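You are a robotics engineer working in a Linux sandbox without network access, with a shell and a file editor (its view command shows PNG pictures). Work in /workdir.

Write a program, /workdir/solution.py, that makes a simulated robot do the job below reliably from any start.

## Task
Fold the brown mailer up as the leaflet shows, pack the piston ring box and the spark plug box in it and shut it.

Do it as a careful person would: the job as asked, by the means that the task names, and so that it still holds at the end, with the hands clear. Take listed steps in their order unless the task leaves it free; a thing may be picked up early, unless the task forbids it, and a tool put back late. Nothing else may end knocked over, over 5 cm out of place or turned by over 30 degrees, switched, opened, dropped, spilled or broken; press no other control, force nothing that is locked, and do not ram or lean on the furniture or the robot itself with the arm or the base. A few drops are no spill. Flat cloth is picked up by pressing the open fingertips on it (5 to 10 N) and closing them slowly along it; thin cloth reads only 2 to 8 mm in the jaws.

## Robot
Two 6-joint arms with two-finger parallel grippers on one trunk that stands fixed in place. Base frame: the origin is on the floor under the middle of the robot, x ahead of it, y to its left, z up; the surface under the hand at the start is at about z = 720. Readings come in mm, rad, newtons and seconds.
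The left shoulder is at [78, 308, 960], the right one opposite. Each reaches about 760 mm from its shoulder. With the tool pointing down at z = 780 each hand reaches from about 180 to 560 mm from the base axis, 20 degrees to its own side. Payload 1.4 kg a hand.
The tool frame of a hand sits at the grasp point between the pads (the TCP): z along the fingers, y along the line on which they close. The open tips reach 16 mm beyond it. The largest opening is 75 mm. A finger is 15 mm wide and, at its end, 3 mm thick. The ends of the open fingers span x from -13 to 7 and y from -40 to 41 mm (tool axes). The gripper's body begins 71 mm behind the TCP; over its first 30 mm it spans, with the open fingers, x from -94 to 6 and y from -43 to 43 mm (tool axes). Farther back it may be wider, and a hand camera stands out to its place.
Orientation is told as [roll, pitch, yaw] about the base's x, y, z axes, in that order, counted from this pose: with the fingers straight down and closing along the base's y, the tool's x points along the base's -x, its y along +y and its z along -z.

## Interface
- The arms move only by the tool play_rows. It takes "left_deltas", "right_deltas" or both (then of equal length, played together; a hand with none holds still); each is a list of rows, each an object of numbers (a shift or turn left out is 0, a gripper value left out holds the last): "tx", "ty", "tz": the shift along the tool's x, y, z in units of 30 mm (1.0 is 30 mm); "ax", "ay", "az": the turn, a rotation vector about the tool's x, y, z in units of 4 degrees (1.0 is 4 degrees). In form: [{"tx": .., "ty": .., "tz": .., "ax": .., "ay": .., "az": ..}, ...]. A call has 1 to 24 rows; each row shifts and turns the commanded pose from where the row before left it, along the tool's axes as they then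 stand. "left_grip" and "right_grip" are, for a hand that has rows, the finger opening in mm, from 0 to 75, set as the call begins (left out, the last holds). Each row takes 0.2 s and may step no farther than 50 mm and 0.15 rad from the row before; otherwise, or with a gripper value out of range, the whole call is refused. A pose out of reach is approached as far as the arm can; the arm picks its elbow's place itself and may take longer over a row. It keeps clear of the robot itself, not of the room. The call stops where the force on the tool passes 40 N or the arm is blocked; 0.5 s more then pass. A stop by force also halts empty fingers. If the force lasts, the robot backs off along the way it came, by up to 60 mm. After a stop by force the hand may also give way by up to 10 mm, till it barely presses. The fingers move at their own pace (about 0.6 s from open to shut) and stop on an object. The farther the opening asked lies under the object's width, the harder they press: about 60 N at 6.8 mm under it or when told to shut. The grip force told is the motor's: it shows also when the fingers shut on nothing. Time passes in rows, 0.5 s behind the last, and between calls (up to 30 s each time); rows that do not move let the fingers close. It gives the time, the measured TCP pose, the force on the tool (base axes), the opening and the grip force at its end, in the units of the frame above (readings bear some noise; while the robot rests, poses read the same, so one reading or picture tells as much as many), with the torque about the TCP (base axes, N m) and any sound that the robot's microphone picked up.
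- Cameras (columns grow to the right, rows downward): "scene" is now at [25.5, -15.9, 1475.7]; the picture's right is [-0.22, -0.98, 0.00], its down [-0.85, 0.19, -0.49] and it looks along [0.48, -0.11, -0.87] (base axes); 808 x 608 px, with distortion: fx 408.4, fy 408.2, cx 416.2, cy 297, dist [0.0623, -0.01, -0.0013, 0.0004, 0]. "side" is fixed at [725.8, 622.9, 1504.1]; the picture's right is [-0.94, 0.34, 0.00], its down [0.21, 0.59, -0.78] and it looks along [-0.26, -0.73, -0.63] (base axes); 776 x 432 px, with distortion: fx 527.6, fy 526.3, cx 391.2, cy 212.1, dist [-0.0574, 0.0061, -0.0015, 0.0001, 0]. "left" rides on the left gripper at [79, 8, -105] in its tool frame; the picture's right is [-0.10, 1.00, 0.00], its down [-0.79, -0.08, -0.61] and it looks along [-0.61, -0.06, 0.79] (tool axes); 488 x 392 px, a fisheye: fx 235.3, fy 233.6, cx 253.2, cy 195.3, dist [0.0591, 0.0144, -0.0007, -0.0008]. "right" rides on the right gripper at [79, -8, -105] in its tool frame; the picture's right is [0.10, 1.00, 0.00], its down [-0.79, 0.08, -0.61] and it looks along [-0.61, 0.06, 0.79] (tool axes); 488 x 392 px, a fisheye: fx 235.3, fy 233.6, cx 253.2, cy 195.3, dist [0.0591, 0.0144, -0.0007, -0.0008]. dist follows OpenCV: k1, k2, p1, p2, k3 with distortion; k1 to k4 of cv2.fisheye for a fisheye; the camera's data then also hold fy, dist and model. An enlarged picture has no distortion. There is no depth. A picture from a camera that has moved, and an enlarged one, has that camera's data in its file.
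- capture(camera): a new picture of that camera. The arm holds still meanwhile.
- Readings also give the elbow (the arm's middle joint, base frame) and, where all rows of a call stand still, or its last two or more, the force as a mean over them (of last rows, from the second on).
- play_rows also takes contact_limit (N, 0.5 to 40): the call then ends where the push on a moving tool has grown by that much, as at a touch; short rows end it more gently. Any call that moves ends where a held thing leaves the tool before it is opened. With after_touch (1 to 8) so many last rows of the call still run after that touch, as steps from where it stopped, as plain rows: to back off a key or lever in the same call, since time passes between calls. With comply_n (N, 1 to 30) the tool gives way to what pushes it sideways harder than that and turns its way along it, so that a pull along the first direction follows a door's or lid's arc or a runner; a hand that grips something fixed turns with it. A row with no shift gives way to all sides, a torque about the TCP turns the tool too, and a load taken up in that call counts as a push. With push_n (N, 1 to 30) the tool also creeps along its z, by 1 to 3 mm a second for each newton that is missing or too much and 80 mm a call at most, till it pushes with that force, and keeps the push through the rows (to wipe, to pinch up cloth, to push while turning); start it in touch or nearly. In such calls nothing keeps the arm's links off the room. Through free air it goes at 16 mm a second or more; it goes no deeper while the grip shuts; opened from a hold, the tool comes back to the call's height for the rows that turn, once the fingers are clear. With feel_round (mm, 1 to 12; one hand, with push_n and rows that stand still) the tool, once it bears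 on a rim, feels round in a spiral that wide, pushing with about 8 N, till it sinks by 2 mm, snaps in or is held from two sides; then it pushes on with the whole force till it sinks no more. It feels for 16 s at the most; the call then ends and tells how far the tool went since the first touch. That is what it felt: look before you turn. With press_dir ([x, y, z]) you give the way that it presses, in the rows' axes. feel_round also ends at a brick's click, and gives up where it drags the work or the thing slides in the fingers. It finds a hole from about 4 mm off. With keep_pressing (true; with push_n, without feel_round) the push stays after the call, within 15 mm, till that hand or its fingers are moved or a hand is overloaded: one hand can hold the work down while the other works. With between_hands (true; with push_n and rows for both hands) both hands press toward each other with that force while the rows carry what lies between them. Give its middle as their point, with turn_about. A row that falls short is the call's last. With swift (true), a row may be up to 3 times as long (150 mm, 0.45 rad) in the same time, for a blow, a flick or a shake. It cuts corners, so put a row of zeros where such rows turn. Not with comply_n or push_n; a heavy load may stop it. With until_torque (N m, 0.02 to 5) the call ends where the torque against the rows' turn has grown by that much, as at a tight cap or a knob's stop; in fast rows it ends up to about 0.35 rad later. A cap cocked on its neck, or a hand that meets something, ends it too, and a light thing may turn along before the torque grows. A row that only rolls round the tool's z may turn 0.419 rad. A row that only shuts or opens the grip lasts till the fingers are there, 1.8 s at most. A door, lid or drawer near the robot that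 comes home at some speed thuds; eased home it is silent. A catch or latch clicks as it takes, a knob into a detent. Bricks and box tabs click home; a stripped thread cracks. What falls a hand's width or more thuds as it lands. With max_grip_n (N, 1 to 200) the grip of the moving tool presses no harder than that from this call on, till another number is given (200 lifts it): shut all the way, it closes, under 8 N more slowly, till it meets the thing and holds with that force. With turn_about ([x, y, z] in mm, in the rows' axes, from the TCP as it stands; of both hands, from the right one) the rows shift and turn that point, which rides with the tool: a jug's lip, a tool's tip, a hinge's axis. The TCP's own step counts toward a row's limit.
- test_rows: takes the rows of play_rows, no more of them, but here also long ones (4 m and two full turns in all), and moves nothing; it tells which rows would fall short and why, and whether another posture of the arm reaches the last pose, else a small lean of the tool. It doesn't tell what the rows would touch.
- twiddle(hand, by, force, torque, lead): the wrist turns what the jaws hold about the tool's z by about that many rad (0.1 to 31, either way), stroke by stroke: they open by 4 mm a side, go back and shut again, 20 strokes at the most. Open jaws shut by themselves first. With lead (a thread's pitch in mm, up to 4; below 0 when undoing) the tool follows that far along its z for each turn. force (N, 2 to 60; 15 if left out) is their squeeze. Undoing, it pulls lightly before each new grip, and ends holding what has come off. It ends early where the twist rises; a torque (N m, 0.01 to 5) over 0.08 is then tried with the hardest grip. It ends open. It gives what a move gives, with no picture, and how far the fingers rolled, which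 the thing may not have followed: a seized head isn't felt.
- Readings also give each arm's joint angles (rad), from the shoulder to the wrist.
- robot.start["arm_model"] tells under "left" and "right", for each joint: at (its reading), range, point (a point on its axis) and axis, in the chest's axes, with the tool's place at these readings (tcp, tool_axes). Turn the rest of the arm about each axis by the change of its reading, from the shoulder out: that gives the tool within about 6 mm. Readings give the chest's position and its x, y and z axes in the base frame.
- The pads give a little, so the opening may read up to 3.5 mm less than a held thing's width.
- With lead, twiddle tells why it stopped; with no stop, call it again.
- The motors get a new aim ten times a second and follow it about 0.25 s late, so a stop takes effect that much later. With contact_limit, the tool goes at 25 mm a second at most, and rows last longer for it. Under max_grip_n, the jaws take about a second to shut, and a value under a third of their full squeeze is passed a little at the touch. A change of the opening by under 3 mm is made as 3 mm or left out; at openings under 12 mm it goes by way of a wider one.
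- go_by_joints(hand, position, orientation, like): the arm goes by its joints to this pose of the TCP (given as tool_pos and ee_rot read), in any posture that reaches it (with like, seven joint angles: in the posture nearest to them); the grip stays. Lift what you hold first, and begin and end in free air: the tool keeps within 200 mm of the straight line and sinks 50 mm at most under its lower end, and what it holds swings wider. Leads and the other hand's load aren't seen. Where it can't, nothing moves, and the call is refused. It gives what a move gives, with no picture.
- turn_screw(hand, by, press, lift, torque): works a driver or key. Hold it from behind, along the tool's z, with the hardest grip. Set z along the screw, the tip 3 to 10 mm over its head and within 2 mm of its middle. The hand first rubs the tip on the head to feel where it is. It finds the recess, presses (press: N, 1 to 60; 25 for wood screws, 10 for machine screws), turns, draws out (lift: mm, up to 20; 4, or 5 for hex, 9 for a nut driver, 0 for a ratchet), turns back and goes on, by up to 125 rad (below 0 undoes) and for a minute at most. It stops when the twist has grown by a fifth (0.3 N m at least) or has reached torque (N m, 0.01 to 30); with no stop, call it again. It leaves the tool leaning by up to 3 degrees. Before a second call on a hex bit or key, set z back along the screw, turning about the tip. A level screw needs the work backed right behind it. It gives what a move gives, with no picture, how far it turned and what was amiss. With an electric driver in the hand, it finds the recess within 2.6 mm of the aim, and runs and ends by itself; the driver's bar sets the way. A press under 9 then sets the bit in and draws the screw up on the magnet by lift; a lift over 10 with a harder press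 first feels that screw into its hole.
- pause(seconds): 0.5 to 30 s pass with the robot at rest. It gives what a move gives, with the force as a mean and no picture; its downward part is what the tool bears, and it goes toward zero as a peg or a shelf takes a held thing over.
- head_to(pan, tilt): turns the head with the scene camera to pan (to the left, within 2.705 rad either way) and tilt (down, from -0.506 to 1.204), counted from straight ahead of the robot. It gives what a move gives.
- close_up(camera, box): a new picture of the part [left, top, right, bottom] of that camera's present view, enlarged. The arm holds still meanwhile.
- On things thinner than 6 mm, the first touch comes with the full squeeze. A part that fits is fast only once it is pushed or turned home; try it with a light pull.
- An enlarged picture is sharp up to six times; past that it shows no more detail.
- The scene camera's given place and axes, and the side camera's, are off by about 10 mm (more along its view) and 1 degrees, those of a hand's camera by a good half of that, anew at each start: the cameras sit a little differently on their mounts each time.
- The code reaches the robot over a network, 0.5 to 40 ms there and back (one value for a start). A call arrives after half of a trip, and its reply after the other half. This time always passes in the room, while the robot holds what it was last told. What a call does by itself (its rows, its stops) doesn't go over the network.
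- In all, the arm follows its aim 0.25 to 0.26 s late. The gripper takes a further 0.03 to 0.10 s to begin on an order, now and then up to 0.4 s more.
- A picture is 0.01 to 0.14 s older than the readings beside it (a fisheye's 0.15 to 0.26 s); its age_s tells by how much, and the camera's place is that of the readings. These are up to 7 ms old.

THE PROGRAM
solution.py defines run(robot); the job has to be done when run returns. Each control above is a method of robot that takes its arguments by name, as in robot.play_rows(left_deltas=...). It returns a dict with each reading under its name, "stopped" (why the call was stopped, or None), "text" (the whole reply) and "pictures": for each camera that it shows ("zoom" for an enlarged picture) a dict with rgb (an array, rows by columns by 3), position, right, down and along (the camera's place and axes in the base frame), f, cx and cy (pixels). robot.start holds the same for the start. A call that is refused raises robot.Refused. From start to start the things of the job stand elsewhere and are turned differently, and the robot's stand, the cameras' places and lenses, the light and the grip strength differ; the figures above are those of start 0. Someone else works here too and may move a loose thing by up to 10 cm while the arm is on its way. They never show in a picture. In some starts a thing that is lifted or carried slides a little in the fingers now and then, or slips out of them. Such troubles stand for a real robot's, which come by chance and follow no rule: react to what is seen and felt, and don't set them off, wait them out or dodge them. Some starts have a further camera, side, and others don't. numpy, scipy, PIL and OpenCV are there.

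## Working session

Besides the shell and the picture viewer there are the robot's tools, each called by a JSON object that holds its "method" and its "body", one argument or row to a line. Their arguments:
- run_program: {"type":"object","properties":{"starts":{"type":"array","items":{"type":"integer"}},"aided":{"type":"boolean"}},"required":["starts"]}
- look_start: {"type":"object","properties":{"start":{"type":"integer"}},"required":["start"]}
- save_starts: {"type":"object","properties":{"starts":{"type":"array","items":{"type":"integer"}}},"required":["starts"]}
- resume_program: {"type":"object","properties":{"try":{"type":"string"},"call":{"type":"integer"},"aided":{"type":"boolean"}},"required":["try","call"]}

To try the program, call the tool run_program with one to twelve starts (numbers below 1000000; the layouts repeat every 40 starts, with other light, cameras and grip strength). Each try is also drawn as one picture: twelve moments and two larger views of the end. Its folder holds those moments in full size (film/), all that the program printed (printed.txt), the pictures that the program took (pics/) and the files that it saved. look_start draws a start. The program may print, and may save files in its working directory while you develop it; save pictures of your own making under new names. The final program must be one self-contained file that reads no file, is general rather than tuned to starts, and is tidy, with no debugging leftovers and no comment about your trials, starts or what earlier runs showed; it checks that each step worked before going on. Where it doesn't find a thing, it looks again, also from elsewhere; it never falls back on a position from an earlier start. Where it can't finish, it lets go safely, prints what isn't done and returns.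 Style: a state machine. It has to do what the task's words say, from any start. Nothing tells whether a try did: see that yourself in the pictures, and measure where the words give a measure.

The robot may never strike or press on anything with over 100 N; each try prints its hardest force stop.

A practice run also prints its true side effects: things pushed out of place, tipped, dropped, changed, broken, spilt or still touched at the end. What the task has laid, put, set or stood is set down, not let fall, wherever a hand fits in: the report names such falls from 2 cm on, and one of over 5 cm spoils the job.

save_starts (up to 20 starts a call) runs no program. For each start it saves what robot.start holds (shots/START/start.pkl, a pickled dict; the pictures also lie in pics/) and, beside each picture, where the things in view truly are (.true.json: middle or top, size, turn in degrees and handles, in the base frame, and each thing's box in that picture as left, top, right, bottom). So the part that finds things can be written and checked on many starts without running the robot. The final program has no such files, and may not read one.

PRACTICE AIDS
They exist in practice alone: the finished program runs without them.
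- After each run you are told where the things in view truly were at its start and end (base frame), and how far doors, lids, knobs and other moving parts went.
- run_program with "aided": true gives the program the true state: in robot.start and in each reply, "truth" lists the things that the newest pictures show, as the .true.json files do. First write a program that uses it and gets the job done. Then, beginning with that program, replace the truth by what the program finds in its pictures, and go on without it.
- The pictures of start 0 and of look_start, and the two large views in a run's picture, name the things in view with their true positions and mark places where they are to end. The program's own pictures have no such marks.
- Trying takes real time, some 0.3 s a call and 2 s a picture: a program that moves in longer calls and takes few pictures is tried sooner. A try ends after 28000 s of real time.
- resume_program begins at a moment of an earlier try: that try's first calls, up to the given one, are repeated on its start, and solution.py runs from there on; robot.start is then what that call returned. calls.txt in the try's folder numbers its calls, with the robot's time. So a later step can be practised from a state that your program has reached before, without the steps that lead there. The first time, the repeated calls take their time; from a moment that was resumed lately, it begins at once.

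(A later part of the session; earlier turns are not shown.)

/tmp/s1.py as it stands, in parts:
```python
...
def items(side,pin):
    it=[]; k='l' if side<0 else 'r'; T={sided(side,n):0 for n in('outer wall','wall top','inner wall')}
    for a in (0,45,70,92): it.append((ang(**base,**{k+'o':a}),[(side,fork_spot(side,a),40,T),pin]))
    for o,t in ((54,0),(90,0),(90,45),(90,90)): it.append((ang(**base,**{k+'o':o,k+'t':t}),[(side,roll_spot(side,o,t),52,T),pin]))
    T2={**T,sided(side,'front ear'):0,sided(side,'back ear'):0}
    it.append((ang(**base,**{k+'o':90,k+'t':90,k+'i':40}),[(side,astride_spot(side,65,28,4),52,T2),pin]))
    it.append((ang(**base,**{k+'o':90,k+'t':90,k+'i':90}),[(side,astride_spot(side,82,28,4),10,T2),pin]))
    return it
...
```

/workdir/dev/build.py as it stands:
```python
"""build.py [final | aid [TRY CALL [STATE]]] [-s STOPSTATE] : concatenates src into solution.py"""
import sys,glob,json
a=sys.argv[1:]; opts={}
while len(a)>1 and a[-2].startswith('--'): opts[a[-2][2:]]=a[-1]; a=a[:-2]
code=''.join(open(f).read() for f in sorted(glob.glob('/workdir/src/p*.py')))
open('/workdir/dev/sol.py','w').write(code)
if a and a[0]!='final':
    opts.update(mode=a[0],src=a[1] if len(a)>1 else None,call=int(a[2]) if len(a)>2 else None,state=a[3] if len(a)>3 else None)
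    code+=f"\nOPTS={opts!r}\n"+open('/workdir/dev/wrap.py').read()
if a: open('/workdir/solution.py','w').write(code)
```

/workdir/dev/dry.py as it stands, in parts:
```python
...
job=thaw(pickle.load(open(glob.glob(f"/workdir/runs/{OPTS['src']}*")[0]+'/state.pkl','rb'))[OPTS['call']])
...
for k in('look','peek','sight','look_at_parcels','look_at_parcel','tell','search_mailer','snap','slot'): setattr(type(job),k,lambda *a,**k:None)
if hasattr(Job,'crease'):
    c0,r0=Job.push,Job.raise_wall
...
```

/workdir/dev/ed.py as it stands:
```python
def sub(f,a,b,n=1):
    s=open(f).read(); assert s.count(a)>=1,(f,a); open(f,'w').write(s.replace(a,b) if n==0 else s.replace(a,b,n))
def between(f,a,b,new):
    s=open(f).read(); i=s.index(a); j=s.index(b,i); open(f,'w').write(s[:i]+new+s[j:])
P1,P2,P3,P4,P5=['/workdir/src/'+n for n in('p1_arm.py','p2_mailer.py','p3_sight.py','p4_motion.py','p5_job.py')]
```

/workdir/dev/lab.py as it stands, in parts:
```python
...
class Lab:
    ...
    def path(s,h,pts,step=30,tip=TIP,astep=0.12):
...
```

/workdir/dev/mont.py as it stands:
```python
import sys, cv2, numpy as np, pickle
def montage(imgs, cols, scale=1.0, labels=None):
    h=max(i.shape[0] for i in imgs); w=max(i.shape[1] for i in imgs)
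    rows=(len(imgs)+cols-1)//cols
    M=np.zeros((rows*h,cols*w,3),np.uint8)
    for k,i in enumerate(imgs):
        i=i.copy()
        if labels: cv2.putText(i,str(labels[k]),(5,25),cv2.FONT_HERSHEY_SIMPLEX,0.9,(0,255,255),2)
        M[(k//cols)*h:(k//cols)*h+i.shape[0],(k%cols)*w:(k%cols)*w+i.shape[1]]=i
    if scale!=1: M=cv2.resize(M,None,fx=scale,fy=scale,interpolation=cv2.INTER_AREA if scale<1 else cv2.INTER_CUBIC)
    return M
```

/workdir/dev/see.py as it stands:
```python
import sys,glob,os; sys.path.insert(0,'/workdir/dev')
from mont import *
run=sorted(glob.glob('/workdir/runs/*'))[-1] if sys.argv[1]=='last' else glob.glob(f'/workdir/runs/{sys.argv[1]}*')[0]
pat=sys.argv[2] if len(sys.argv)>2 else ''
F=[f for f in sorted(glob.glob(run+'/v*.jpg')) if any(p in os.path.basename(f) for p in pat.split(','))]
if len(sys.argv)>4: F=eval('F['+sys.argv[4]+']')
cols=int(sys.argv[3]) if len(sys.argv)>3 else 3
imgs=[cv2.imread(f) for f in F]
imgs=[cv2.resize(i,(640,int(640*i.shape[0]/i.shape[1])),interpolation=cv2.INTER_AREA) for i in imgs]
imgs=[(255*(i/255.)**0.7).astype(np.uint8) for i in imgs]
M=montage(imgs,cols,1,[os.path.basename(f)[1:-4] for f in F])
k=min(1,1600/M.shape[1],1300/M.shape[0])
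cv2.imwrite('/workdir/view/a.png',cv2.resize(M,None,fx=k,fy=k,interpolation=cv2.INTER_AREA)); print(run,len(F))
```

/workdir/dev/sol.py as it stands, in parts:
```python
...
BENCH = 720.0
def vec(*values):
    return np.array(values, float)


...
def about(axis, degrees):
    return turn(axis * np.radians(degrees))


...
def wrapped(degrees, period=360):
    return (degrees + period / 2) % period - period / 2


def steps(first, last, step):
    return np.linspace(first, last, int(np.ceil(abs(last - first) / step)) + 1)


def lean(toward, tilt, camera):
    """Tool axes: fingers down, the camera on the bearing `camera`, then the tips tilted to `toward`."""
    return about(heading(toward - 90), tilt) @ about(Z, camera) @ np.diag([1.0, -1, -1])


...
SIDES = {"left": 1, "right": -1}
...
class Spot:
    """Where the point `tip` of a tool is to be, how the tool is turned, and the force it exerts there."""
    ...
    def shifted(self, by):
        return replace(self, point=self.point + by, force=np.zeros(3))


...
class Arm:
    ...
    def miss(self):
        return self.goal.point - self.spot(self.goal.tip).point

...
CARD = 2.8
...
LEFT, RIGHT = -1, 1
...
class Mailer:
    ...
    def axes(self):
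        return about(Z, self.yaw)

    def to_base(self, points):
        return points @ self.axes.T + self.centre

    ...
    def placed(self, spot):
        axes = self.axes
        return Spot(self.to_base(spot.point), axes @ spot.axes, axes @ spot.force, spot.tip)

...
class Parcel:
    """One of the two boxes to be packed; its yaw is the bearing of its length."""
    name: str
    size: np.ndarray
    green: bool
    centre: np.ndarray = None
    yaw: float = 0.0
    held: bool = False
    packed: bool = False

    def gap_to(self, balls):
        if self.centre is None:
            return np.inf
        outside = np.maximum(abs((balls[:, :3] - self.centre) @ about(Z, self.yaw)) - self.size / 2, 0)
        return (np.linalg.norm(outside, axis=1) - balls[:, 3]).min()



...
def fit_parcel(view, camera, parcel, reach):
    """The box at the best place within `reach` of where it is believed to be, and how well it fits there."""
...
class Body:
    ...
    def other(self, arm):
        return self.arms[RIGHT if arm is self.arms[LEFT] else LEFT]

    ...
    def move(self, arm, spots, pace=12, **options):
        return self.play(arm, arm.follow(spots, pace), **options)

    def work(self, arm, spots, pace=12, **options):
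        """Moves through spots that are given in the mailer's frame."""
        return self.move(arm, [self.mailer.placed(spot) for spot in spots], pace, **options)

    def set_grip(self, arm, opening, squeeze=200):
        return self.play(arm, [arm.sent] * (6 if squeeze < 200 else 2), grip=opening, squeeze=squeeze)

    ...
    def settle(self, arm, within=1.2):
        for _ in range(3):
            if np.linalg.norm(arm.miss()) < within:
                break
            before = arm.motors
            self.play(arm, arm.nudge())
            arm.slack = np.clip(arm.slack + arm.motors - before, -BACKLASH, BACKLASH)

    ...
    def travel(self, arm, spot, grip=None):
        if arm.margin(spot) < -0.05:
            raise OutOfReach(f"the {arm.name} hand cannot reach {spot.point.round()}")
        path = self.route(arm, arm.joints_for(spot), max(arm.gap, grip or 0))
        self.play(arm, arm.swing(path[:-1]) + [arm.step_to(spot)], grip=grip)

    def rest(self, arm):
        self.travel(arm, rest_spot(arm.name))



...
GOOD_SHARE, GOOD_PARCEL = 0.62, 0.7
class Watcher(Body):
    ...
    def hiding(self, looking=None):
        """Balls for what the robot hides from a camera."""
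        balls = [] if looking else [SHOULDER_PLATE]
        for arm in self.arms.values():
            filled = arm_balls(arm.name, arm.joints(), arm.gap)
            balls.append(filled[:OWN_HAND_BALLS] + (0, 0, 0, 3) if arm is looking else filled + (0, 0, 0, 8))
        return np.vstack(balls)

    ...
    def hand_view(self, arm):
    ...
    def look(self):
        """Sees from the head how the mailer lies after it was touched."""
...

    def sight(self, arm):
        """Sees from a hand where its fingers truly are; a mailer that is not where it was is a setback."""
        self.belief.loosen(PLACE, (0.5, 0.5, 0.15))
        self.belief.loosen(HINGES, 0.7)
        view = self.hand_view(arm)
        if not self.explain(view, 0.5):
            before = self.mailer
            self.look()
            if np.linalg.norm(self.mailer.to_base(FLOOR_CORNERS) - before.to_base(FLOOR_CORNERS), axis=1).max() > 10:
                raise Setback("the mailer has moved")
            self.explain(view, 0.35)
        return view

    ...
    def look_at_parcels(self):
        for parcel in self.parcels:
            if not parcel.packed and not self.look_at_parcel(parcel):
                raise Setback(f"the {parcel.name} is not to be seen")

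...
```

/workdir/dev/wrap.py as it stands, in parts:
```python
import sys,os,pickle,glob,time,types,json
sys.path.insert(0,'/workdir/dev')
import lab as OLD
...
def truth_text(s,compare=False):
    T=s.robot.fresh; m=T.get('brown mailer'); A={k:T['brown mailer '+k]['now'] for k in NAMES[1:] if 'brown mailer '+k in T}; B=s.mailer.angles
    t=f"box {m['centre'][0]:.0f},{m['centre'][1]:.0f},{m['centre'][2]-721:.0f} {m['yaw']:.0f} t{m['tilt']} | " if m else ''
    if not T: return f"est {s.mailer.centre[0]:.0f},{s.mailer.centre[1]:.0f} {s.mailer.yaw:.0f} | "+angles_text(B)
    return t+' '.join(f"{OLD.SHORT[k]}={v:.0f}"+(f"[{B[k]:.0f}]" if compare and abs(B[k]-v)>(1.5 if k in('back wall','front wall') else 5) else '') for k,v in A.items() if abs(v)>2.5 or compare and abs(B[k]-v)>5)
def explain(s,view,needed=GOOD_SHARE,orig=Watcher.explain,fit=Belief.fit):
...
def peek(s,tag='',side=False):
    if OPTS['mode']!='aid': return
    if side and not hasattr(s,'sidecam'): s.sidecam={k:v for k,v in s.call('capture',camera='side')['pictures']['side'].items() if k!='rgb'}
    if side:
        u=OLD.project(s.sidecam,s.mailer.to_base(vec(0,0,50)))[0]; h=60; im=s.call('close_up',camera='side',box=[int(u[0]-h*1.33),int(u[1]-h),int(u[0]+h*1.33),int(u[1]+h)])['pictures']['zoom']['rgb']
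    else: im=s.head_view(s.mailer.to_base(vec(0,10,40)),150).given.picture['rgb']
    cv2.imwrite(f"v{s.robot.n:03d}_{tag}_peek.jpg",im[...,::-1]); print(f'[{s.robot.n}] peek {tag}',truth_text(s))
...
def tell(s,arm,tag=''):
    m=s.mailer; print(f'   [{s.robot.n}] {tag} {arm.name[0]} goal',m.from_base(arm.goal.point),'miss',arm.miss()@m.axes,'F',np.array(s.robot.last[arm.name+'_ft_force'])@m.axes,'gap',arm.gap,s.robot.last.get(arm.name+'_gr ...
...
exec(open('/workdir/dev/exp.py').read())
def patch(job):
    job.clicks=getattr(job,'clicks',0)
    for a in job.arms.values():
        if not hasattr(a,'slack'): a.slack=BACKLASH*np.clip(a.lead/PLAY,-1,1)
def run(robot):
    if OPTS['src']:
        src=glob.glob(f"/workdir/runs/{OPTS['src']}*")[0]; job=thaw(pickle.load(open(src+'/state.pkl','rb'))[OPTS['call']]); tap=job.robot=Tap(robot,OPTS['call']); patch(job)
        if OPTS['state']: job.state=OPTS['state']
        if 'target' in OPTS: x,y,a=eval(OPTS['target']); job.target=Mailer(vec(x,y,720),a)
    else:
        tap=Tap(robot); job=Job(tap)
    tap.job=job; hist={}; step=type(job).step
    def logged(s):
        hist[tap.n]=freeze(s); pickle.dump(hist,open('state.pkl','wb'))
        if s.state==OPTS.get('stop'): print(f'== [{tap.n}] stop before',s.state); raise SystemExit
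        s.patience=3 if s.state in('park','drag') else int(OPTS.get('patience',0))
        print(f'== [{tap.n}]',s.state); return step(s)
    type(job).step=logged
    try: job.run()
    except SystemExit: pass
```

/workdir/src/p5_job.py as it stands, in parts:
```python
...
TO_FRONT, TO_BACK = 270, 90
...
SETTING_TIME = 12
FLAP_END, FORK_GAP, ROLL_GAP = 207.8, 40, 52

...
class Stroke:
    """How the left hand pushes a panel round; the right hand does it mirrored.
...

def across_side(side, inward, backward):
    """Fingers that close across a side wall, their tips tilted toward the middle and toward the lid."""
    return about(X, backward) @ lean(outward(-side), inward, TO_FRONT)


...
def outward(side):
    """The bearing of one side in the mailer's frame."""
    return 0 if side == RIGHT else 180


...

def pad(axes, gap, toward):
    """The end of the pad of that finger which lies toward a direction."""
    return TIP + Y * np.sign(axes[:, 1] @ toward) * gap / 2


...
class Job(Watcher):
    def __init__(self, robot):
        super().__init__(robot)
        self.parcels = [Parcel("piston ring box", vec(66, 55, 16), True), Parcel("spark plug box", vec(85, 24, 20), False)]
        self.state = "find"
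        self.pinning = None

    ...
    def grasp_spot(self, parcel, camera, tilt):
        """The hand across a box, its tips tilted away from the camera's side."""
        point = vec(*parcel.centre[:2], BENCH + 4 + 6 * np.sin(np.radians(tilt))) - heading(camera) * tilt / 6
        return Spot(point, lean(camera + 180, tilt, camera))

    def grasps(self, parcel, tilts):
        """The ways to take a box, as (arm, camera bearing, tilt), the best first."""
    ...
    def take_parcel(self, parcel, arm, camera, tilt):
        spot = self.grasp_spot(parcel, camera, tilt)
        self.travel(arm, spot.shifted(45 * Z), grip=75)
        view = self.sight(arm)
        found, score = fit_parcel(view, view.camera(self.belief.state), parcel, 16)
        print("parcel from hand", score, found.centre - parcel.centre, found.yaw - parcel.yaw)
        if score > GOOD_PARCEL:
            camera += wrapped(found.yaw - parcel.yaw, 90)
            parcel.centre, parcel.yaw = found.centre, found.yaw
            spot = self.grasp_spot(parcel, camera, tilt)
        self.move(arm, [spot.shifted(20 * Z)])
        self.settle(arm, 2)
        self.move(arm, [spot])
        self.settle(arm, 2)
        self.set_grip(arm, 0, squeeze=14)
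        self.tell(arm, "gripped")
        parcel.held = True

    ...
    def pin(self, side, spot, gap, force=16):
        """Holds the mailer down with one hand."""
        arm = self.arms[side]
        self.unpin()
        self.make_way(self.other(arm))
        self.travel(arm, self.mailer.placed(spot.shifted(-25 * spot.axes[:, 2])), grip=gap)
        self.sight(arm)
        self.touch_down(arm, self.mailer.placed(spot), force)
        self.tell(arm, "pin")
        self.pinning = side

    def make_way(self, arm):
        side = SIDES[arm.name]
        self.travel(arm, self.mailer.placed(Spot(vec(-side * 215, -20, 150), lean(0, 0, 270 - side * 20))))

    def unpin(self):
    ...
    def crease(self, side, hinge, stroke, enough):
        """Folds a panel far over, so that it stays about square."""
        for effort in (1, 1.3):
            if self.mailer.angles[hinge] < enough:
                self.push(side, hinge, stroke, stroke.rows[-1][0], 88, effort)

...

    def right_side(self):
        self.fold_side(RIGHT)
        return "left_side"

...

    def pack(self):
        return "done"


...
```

```bash
cd /workdir; cat > /tmp/e.py <<'E'
import sys; sys.path.insert(0,'/workdir/dev')
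from ed import *
sub(P2,'''    green: bool
''','''    green: bool
    berth: float            # where along X it is to lie in the mailer
''')
sub(P2,'''    def gap_to(self, balls):
        if self.centre is None:''','''    def balls(self):
        spans = (self.size - self.size[2]) / 2
        grid = np.array(list(product(*(steps(-span, span, 14) for span in spans))))
        return np.c_[grid @ about(Z, self.yaw).T + self.centre, np.full(len(grid), 0.75 * self.size[2])]

    def gap_to(self, balls):
        if self.centre is None:''')
sub(P5,'vec(66, 55, 16), True), Parcel("spark plug box", vec(85, 24, 20), False)]','vec(66, 55, 16), True, -19),\n                        Parcel("spark plug box", vec(85, 24, 20), False, 34)]')
sub(P5,'FLAP_END, FORK_GAP','PACKING_TILT = 38\nFLAP_END, FORK_GAP')
sub(P5,'''

def across_side(''','''TUCK_FLAP = Stroke(((0, 100, -45, 243, 20, 60, 290), (45, 100, -45, 243, 20, 50, 270), (90, 100, -45, 243, 30, 40, 250),
                    (140, 100, -45, 243, 50, 40, 240)))
LID_WING = Stroke(((0, 60, -116, 163, 0, 51, 221), (50, 60, -116, 163, 21, 49, 227), (100, 60, -116, 163, 44, 55, 171),
                   (153, 60, -116, 163, 84, 62, 143)))


def across_side(''')
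sub(P5,'''def pad(axes, gap, toward):''','''def lid_hold_spot(side):
    """The hand astride a flat wing, its tips on the lid and the rest of it clear of the tuck flap."""
    return Spot(vec(side * 63, 51.5, 104), lean(outward(-side), 63, outward(side)))


def pad(axes, gap, toward):''')
between(P5,'''        self.unpin()
        self.look()

    def right_side''','    def right_side','''        self.unpin()
        for arm in self.arms.values():
            self.make_way(arm)
        self.look()

''')
between(P5,'    def pack(self):','\n\ndef run(robot)','''    # -------------------------------------------------------------- packing

    def put_in(self, parcel, arm):
        """Carries a held box in over a side wall, sees how it sits in the fingers, and sets it down."""
        side, half = SIDES[arm.name], parcel.size[2] / 2
        spot = self.grasp_spot(replace(parcel, centre=vec(parcel.berth, 2, 0)), TO_FRONT, PACKING_TILT).shifted((CARD - BENCH) * Z)
        above = spot.shifted(vec(0, -10, 76))
        self.move(arm, [arm.goal.shifted(90 * Z)], pace=20)
        self.travel(arm, self.mailer.placed(above.shifted(vec(-side * 215 - parcel.berth, 0, 15))))
        self.work(arm, [above], pace=25)
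        self.settle(arm, 2.5)
        parcel.centre, parcel.yaw = self.mailer.to_base(vec(parcel.berth, -8, 76 + CARD + half)) - arm.miss(), self.mailer.yaw + 90
        before, view = arm.spot().point, self.sight(arm, parcel.balls())
        parcel.centre = parcel.centre + arm.spot().point - before
        found, score = fit_parcel(replace_balls(view, self.hiding(arm)), view.camera(self.belief.state), parcel, 16)
        slid = (found.centre - parcel.centre) @ self.mailer.axes[:, 1] * (score > GOOD_PARCEL)
        print("in hand", score, (found.centre - parcel.centre) @ self.mailer.axes, found.yaw - parcel.yaw)
        spot = spot.shifted(-slid * Y)
        self.work(arm, [spot.shifted(66 * Z)])
        self.settle(arm, 1.5)
        self.work(arm, [spot.shifted(6 * Z)], pace=8)
        self.tell(arm, "inside")
        self.work(arm, [spot.shifted(vec(0, 2, 4))])
        self.settle(arm, 1.5)
        self.work(arm, [replace(spot.shifted(2 * Y), force=-2 * Z)], pace=3)
        self.tell(arm, "down")
        self.set_grip(arm, parcel.size[1] + 11)
        parcel.held, parcel.packed = False, True
        parcel.centre = self.mailer.to_base(vec(parcel.berth, 4, CARD + half))
        self.work(arm, [spot.shifted(vec(0, -1, 30)), above])
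        self.sight(arm)
        self.peek("packed")

    def pack(self):
        for parcel in self.parcels:
            if not parcel.packed:
                self.look_at_parcels()
                arm, camera, tilt = self.grasps(parcel, [PACKING_TILT])[0]
                self.take_parcel(parcel, arm, camera, tilt)
                self.put_in(parcel, arm)
                self.make_way(arm)
        self.look()
        return "tuck_flap"

    # -------------------------------------------------------------- shutting

    def hold_lid(self, side):
        arm, spot = self.arms[side], lid_hold_spot(side)
        self.make_way(self.other(arm))
        self.travel(arm, self.mailer.placed(spot.shifted(-85 * spot.axes[:, 2])), grip=40)
        self.sight(arm)
        self.work(arm, [spot])
        self.settle(arm, 2)
        self.set_grip(arm, 0, squeeze=40)
        self.move(arm, [replace(arm.spot(), force=-5 * Z)])
        self.tell(arm, "hold")
        self.pinning = side

    def tuck_flap(self):
        self.hold_lid(RIGHT)
        self.crease(LEFT, "tuck flap", TUCK_FLAP, 76)
        return "first_wing"

    def first_wing(self):
        self.crease(LEFT, "left lid wing", LID_WING, 86)
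        return "second_wing"

    def second_wing(self):
        return "done"
''')
sub(P5,'fit_parcel(replace_balls(view, self.hiding(arm)), view','fit_parcel(view, view')
sub(P5,'''        found, score = fit_parcel(view, view.camera(self.belief.state), parcel, 16)
        slid''','''        view.balls = self.hiding(arm)
        found, score = fit_parcel(view, view.camera(self.belief.state), parcel, 16)
        slid''')
sub(P4,'''    def sight(self, arm):''','''    def sight(self, arm, load=np.zeros((0, 4))):''')
sub(P4,'''        view = self.hand_view(arm)
        if not self.explain(view, 0.5):''','''        view = self.hand_view(arm)
        view.balls = np.vstack([view.balls, load])
        if not self.explain(view, 0.5):''')
sub('/workdir/dev/wrap.py',"def patch(job):\n","def patch(job):\n    for p,b in zip(job.parcels,(-19,34)): p.berth=b\n")
sub('/workdir/dev/wrap.py',"    return t+' '.join(","    for k in ('piston ring box','spark plug box'):\n        if m and k in T and np.linalg.norm(np.subtract(T[k]['centre'],m['centre']))<160: t+=f\"{k[:5]} {(np.subtract(T[k]['centre'],(*m['centre'][:2],720))@about(Z,m['yaw']))} {wrapped(T[k]['yaw']-m['yaw']-90,180):.0f} | \"\n    if A.get('left inner wall',0)>90 and A.get('right inner wall',0)>90: A={k:v for k,v in A.items() if k.split()[-1] in('lid','wing','flap') or k in('front wall','back wall')}\n    return t+' '.join(")
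sub('/workdir/dev/dry.py',"if hasattr(Job,'crease'):","class FV:\n    def camera(s,*a): return None\nJob.sight=lambda *a,**k:FV()\nfit_parcel=lambda v,c,p,r:(p,1.)\nif hasattr(Job,'crease'):")
E
python3 /tmp/e.py; python3 dev/build.py aid 066 336 pack; python3 dev/dry.py
```

```text
== pack
parcel from hand 1.0 [0. 0. 0.] 0.0
  [344] l n8 reach 0.71 trunk 79 other -38 z 124 [-19.   -1.7  86.5]
in hand 1.0 [0. 0. 0.] 0.0
  [345] l n2 reach 1.09 trunk 90 other -36 z 114 [-19.    8.3  76.5]
  [346] l n8 reach 1.04 trunk 88 other -34 z 54 [-19.    8.3  16.5]
  [347] l n1 reach 1.06 trunk 98 other -30 z 52 [-19.   10.3  14.5]
  [348] l n2 reach 1.05 trunk 92 other -37 z 48 [-19.   10.3  10.5]
  [349] l n2 reach 1.05 trunk 92 other -37 z 48 [-19.   10.3  10.5]
  [350] l n7 reach 1.04 trunk 81 other -42 z 124 [-19.   -1.7  86.5]
  [351] l n12 reach 0.38 trunk 88 other -32 z 228 [-215.  -20.  150.]
parcel from hand 1.0 [0. 0. 0.] 0.0
  [358] l n10 reach 0.71 trunk 76 other -42 z 124 [34.  -1.7 86.5]
in hand 1.0 [0. 0. 0.] 0.0
  [359] l n2 reach 0.92 trunk 87 other -34 z 114 [34.   8.3 76.5]
  [360] l n8 reach 0.95 trunk 86 other -43 z 54 [34.   8.3 16.5]
  [361] l n1 reach 0.96 trunk 95 other -40 z 52 [34.  10.3 14.5]
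  [362] l n2 reach 0.97 trunk 90 other -49 z 48 [34.  10.3 10.5]
  [363] l n2 reach 0.97 trunk 90 other -49 z 48 [34.  10.3 10.5]
  [364] l n7 reach 0.95 trunk 78 other -44 z 124 [34.  -1.7 86.5]
  [365] l n24 reach 0.37 trunk 80 other -37 z 228 [-215.  -20.  150.]
== tuck_flap
== first_wing
== second_wing
dry ok 45 calls 2.1 s
```

```bash
cd /workdir; cat > /tmp/e.py <<'E'
import sys; sys.path.insert(0,'/workdir/dev')
from ed import *
sub(P5,'''            if not parcel.packed:
                self.look_at_parcels()
''','''            if not parcel.packed:
                for arm in self.arms.values():
                    self.rest(arm)
                self.look()
                self.look_at_parcels()
''')
sub(P5,'''                self.put_in(parcel, arm)
                self.make_way(arm)
''','''                self.put_in(parcel, arm)
        self.make_way(arm)
''')
E
python3 /tmp/e.py; python3 dev/build.py aid 066 336 pack; python3 dev/dry.py
```

```text
== pack
parcel from hand 1.0 [0. 0. 0.] 0.0
in hand 1.0 [0. 0. 0.] 0.0
parcel from hand 1.0 [0. 0. 0.] 0.0
in hand 1.0 [0. 0. 0.] 0.0
== tuck_flap
== first_wing
== second_wing
dry ok 46 calls 1.9 s
```

{"method": "resume_program", "body": {
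  "try": "066_start5",
  "call": 336,
  "aided": true
}}

```text
start 5: the program ran to its end; ended at 872 s after 90 calls; force stops 0; side effects: spares mailer lid is still touched; spares mailer right dust is still touched; picture: runs/067_start5/film.png
truly, at the start (base frame, mm): brown mailer middle [341.0, -71.0, 721.0], turned -121.0 degrees; piston ring box middle [530.0, 145.0, 728.0], turned -90.0 degrees; brown mailer inside top [344.0, -73.0, 723.0], turned -121.0 degrees; spark plug box middle [362.0, 154.0, 730.0], turned 167.0 degrees; brown mailer right back ear middle [353.0, -201.0, 721.0], turned to 0.0 degrees (shut 90.0, open 0.0); brown mailer right lid wing middle [426.0, -236.0, 721.0], turned to 0.0 degrees (shut 90.0, open 0.0); brown mailer back wall middle [409.0, -113.0, 721.0], turned to -0.0 degrees (shut 90.0, open 0.0); brown mailer lid middle [476.0, -154.0, 721.0], turned to -0.0 degrees (shut 90.0, open 0.0); brown mailer right outer wall middle [280.0, -170.0, 721.0], turned to -0.0 degrees (shut 90.0, open 0.0); brown mailer right wall top middle [263.0, -198.0, 721.0], turned to -0.0 degrees (shut 90.0, open 0.0); brown mailer right inner wall middle [247.0, -225.0, 721.0], turned to -0.0 degrees (shut 90.0, open 0.0); brown mailer tuck flap middle [540.0, -193.0, 721.0], turned to -0.0 degrees (shut 90.0, open 0.0); lapping stick middle [350.0, -370.0, 729.0], turned -127.0 degrees; brown mailer left inner wall middle [435.0, 83.0, 721.0], turned to -0.0 degrees (shut 90.0, open 0.0); brown mailer left lid wing middle [526.0, -72.0, 721.0], turned to 0.0 degrees (shut 90.0, open 0.0); brown mailer left back ear middle [462.0, -23.0, 721.0], turned to 0.0 degrees (shut 90.0, open 0.0)
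truly, at the end (base frame, mm): brown mailer middle [394.0, 33.0, 722.0], turned -95.0 degrees; piston ring box middle [399.0, 59.0, 731.0], turned -9.0 degrees; brown mailer inside top [398.0, 32.0, 723.0], turned -95.0 degrees; spark plug box middle [397.0, 4.0, 733.0], turned 172.0 degrees; brown mailer right lid wing middle [437.0, -67.0, 830.0], turned to 0.4 degrees (shut 90.0, open 0.0); brown mailer right wall top middle [387.0, -50.0, 781.0], turned to 81.3 degrees (shut 90.0, open 0.0); brown mailer lid middle [445.0, 28.0, 829.0], turned to -0.8 degrees (shut 90.0, open 0.0); brown mailer left lid wing middle [430.0, 105.0, 830.0], turned to 89.1 degrees (shut 90.0, open 0.0); brown mailer right back ear middle [415.0, -52.0, 750.0], turned to 89.4 degrees (shut 90.0, open 0.0); brown mailer right inner wall middle [387.0, -46.0, 753.0], turned to 97.9 degrees (shut 90.0, open 0.0); brown mailer right outer wall middle [387.0, -53.0, 751.0], turned to 89.6 degrees (shut 90.0, open 0.0); brown mailer left wall top middle [401.0, 115.0, 781.0], turned to 80.9 degrees (shut 90.0, open 0.0); brown mailer tuck flap middle [434.0, 29.0, 901.0], turned to 26.8 degrees (shut 90.0, open 0.0); brown mailer back wall middle [444.0, 28.0, 751.0], turned to 90.0 degrees (shut 90.0, open 0.0); brown mailer right front ear middle [358.0, -47.0, 750.0], turned to 89.4 degrees (shut 90.0, open 0.0); brown mailer left outer wall middle [402.0, 118.0, 751.0], turned to 89.6 degrees (shut 90.0, open 0.0)
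truly, parts that move: brown mailer right back ear turns from 90 (shut) to 0 (open) degrees: 0 at the start, -31.1 to 138.7 on the way, 89.4 at the end; brown mailer right lid wing turns from 90 (shut) to 0 (open) degrees: 0 at the start, -0.7 to 4 on the way, 0.4 at the end; brown mailer back wall turns from 90 (shut) to 0 (open) degrees: -0 at the start, -0 to 149 on the way, 90 at the end; brown mailer lid turns from 90 (shut) to 0 (open) degrees: -0 at the start, -1 to 9.9 on the way, -0.8 at the end; brown mailer right outer wall turns from 90 (shut) to 0 (open) degrees: -0 at the start, -0.7 to 90.3 on the way, 89.6 at the end; brown mailer right wall top turns from 90 (shut) to 0 (open) degrees: -0 at the start, -0.2 to 98.6 on the way, 81.3 at the end; brown mailer right inner wall turns from 90 (shut) to 0 (open) degrees: -0 at the start, -0 to 112.6 on the way, 97.9 at the end; brown mailer tuck flap turns from 90 (shut) to 0 (open) degrees: -0 at the start, -0 to 48.6 on the way, 26.8 at the end
16.5] miss [-0.6 -0.5 -1.8] F [0.7 0.9 0.7] gap 54.3 9.6
   [358] down l goal [-19.   -1.1  10.5] miss [ 0.4 -0.2 -2.8] F [-1.6 -2.2  5.4] gap 54.3 10.6
[362] peek packed box 397,29,0 -95 t0 | pisto [-23.5   5.   11. ] -1 | F=89 B=89
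[365] LOOK 0.81 box 397,29,0 -95 t0 | pisto [-23.5   5.   11. ] -1 | lfe=89 lt=81
[368] sight l 0.00 corr [ 2.2 -3.9 -2. ]
[369] LOOK 0.80 box 397,29,0 -95 t0 | pisto [-23.5   5.   11. ] -1 | B=89 lfe=89 lbe=89 lo=90 lt=81 li=98
[369] sight l 0.00 corr [0. 0. 0.]
parcel from hand 0.8091563090231283 [-9.8  4.5  0. ] 0.0
   [372] gripped l goal [-276.3  197.6    7.7] miss [0.2 0.8 2.6] F [ 0.2 -1.5  2.2] gap 23.4 11.9
in hand 0.8719040706811577 [1.3 7.7 0. ] -2.333333333333332
   [381] inside l goal [34.   0.6 16.5] miss [2.5 1.5 1.4] F [-0.8 -1.4  1.2] gap 23.4 11.1
   [385] down l goal [34.   2.6 10.5] miss [ 1.   0.6 -2.7] F [-1.2 -0.6  5.2] gap 23.4 12.1
[389] peek packed box 398,29,0 -95 t0 | pisto [-25.4   3.8  11. ] -5 | spark [28.6  5.5 13. ] -3 | F=89 B=89
[391] LOOK 0.80 box 398,29,0 -95 t0 | pisto [-25.4   3.8  11. ] -5 | spark [28.6  5.5 13. ] -3 | F=89 lfe=89 lbe=89 lo=90 lt=81 li=98
== [391] tuck_flap
   [398] hold r goal [ 62.5  52.6 104.4] miss [ 0.  -0.8 -0.5] F [0.4 0.2 4.6] gap 2.4 42.4
   [403] pushed l goal [-45.   26.9 132.9] miss [  2.2 -27.2 -22.3] F [-2.1  0.2  6. ] gap 0.0 36.0
[404] peek pushed box 397,28,0 -92 t0 | pisto [-26.1   3.1  11. ] -5 | spark [27.8  5.  13. ] -3 | B=90 tf=46 lbe=89 lt=81 rfe=89 rbe=89 ro=90 rt=81 ri=98 rw=4
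[407] LOOK 0.77 box 394,31,0 -93 t0 | pisto [-25.2   2.7  11. ] -4 | spark [28.8  5.5 13. ] -3 | F=89 B=91 tf=25 lt=81 rfe=89 rbe=89[82] ro=90 rt=81 ri=98 rw=3
   [412] pushed l goal [-45.   25.7 133. ] miss [  1.2 -32.2 -26.6] F [-1.5  0.3  5.8] gap 0.0 35.6
[413] peek pushed box 395,31,1 -94 t0 | pisto [-26.2   2.2  11. ] -4 | spark [27.7  5.9 13. ] -3 | B=90 tf=48 lbe=89 lt=81 rfe=89 rbe=89 ro=90 rt=81 ri=98
[416] LOOK 0.77 box 391,31,1 -93 t0 | pisto [-27.2   2.6  11. ] -4 | spark [27.8  5.5 13. ] -3 | F=90 B=91 tf=27 lt=81 rfe=89 rbe=89[82] ro=90 rt=81 ri=98 rw=3
== [416] first_wing
   [422] pushed l goal [-38.8  30.5 114.8] miss [ 1.4 -0.3 -0.8] F [-1.2 -2.1  1.4] gap 0.0 35.7
[423] peek pushed box 393,32,1 -94 t0 | pisto [-26.2   2.2  11. ] -4 | spark [27.7  5.9 13. ] -3 | tf=27 lw=150
[426] LOOK 0.74 box 394,33,1 -95 t0 | pisto [-26.3   2.7  11. ] -4 | spark [28.6  5.5 13. ] -3 | B=90 tf=27 lo=90 lt=81 lw=89 rfe=89 rbe=89[82] ro=90 rt=81 ri=98
== [426] second_wing
```

```bash
cd /workdir; head -12 runs/067_start5/printed.txt | cut -c1-170; grep -E "^\[(39[3-9]|40[0-7])\]" runs/067_start5/log.txt | cut -c1-130; python3 dev/see.py 067 v404,v423,v368,v377,v378,v389,v400,v395 3
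```

```text
== [336] pack
[339] LOOK 0.80 box 401,24,0 -93 t0 | lt=81
[343] sight l 0.00 corr [-1.1  1.4  1.2]
[344] LOOK 0.80 box 401,24,0 -93 t0 | lfe=89 lbe=89 lo=90 lt=81 li=98
[344] sight l 0.00 corr [0. 0. 0.]
parcel from hand 0.8117811742567852 [-10.7   0.5   0. ] 0.0
   [347] gripped l goal [-369.5  145.2    7.7] miss [0.1 1.5 2.2] F [ 0.5 -0.4  0.2] gap 54.3 9.4
in hand 0.829310792298335 [-1.2 11.4  0. ] 2.333333333333334
   [356] inside l goal [-19.   -3.1  16.5] miss [-0.6 -0.5 -1.8] F [0.7 0.9 0.7] gap 54.3 9.6
   [358] down l goal [-19.   -1.1  10.5] miss [ 0.4 -0.2 -2.8] F [-1.6 -2.2  5.4] gap 54.3 10.6
[362] peek packed box 397,29,0 -95 t0 | pisto [-23.5   5.   11. ] -1 | F=89 B=89
[365] LOOK 0.81 box 397,29,0 -95 t0 | pisto [-23.5   5.   11. ] -1 | lfe=89 lt=81
[393] r n22 goal [138.7  51.5 142.6] ff [0. 0. 0.] miss [-1.1  1.8  1.3] rot [-0.2  0.4  0.3] F [ 1.2 -0.2  0.5] g 39.5 0.1 | lead
[394] sight r 0.69 corr [-1.  -1.2  1.9]
[395] r n8 goal [ 63.   51.5 104. ] ff [0. 0. 0.] miss [-1.3  2.8  0.2] rot [ 0.3 -0.1  0.1] F [ 0.9 -1.1  1.1] g 39.5 0.2 | lead 
[396] r n1 goal [ 63.   51.5 104. ] ff [0. 0. 0.] miss [ 0.1 -1.   0.3] rot [-0.9 -0.  -0.4] F [ 0.8 -3.3  0.9] g 39.5 0.0 | lead 
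[397] r n6 goal [ 63.   51.5 104. ] ff [0. 0. 0.] miss [ 0.5 -1.1 -0.4] rot [-0.1 -0.1  0.1] F [ 0.9 -0.9  0.8] g 2.4 42.1 | lead 
[398] r n2 goal [ 62.5  52.6 104.4] ff [ 0.  0. -5.] miss [ 0.  -0.8 -0.5] rot [-0.7  0.2 -0.2] F [0.4 0.2 4.6] g 2.4 42.4 | lead 
[399] l n16 goal [-73.4  68.4 211.6] ff [0. 0. 0.] miss [ 1.9  0.3 -0.1] rot [ 0.  -0.3 -0.2] F [ 0.8 -0.6  1.2] g 0.0 35.6 | lead
[400] sight l 0.87 corr [-0.6 -1.2  0.9]
[401] l n3 goal [-45.   78.7 193.9] ff [0. 0. 0.] miss [1.2 0.5 0.9] rot [ 0.3 -0.   0.1] F [-0.3  0.1  0.3] g 0.0 35.8 | lead [ 0
[402] l n24 goal [-45.   26.9 132.9] ff [-0.   2.1 -1.8] miss [  2.  -25.4 -24.2] rot [-5.   3.  -1.7] F [0.1 1.8 4.8] g 0.0 35.6 
[403] l n1 goal [-45.   26.9 132.9] ff [-0.   2.1 -1.8] miss [  2.2 -27.2 -22.3] rot [-6.2  1.1 -1.6] F [-2.1  0.2  6. ] g 0.0 36.
[406] l n12 goal [-64.8   6.8 202.2] ff [0. 0. 0.] miss [ 1.1 -2.5 -1.7] rot [-0.3  0.2 -0.1] F [ 0.9  0.8 -0.8] g 0.0 35.8 | lead
/workdir/runs/067_start5 6
```

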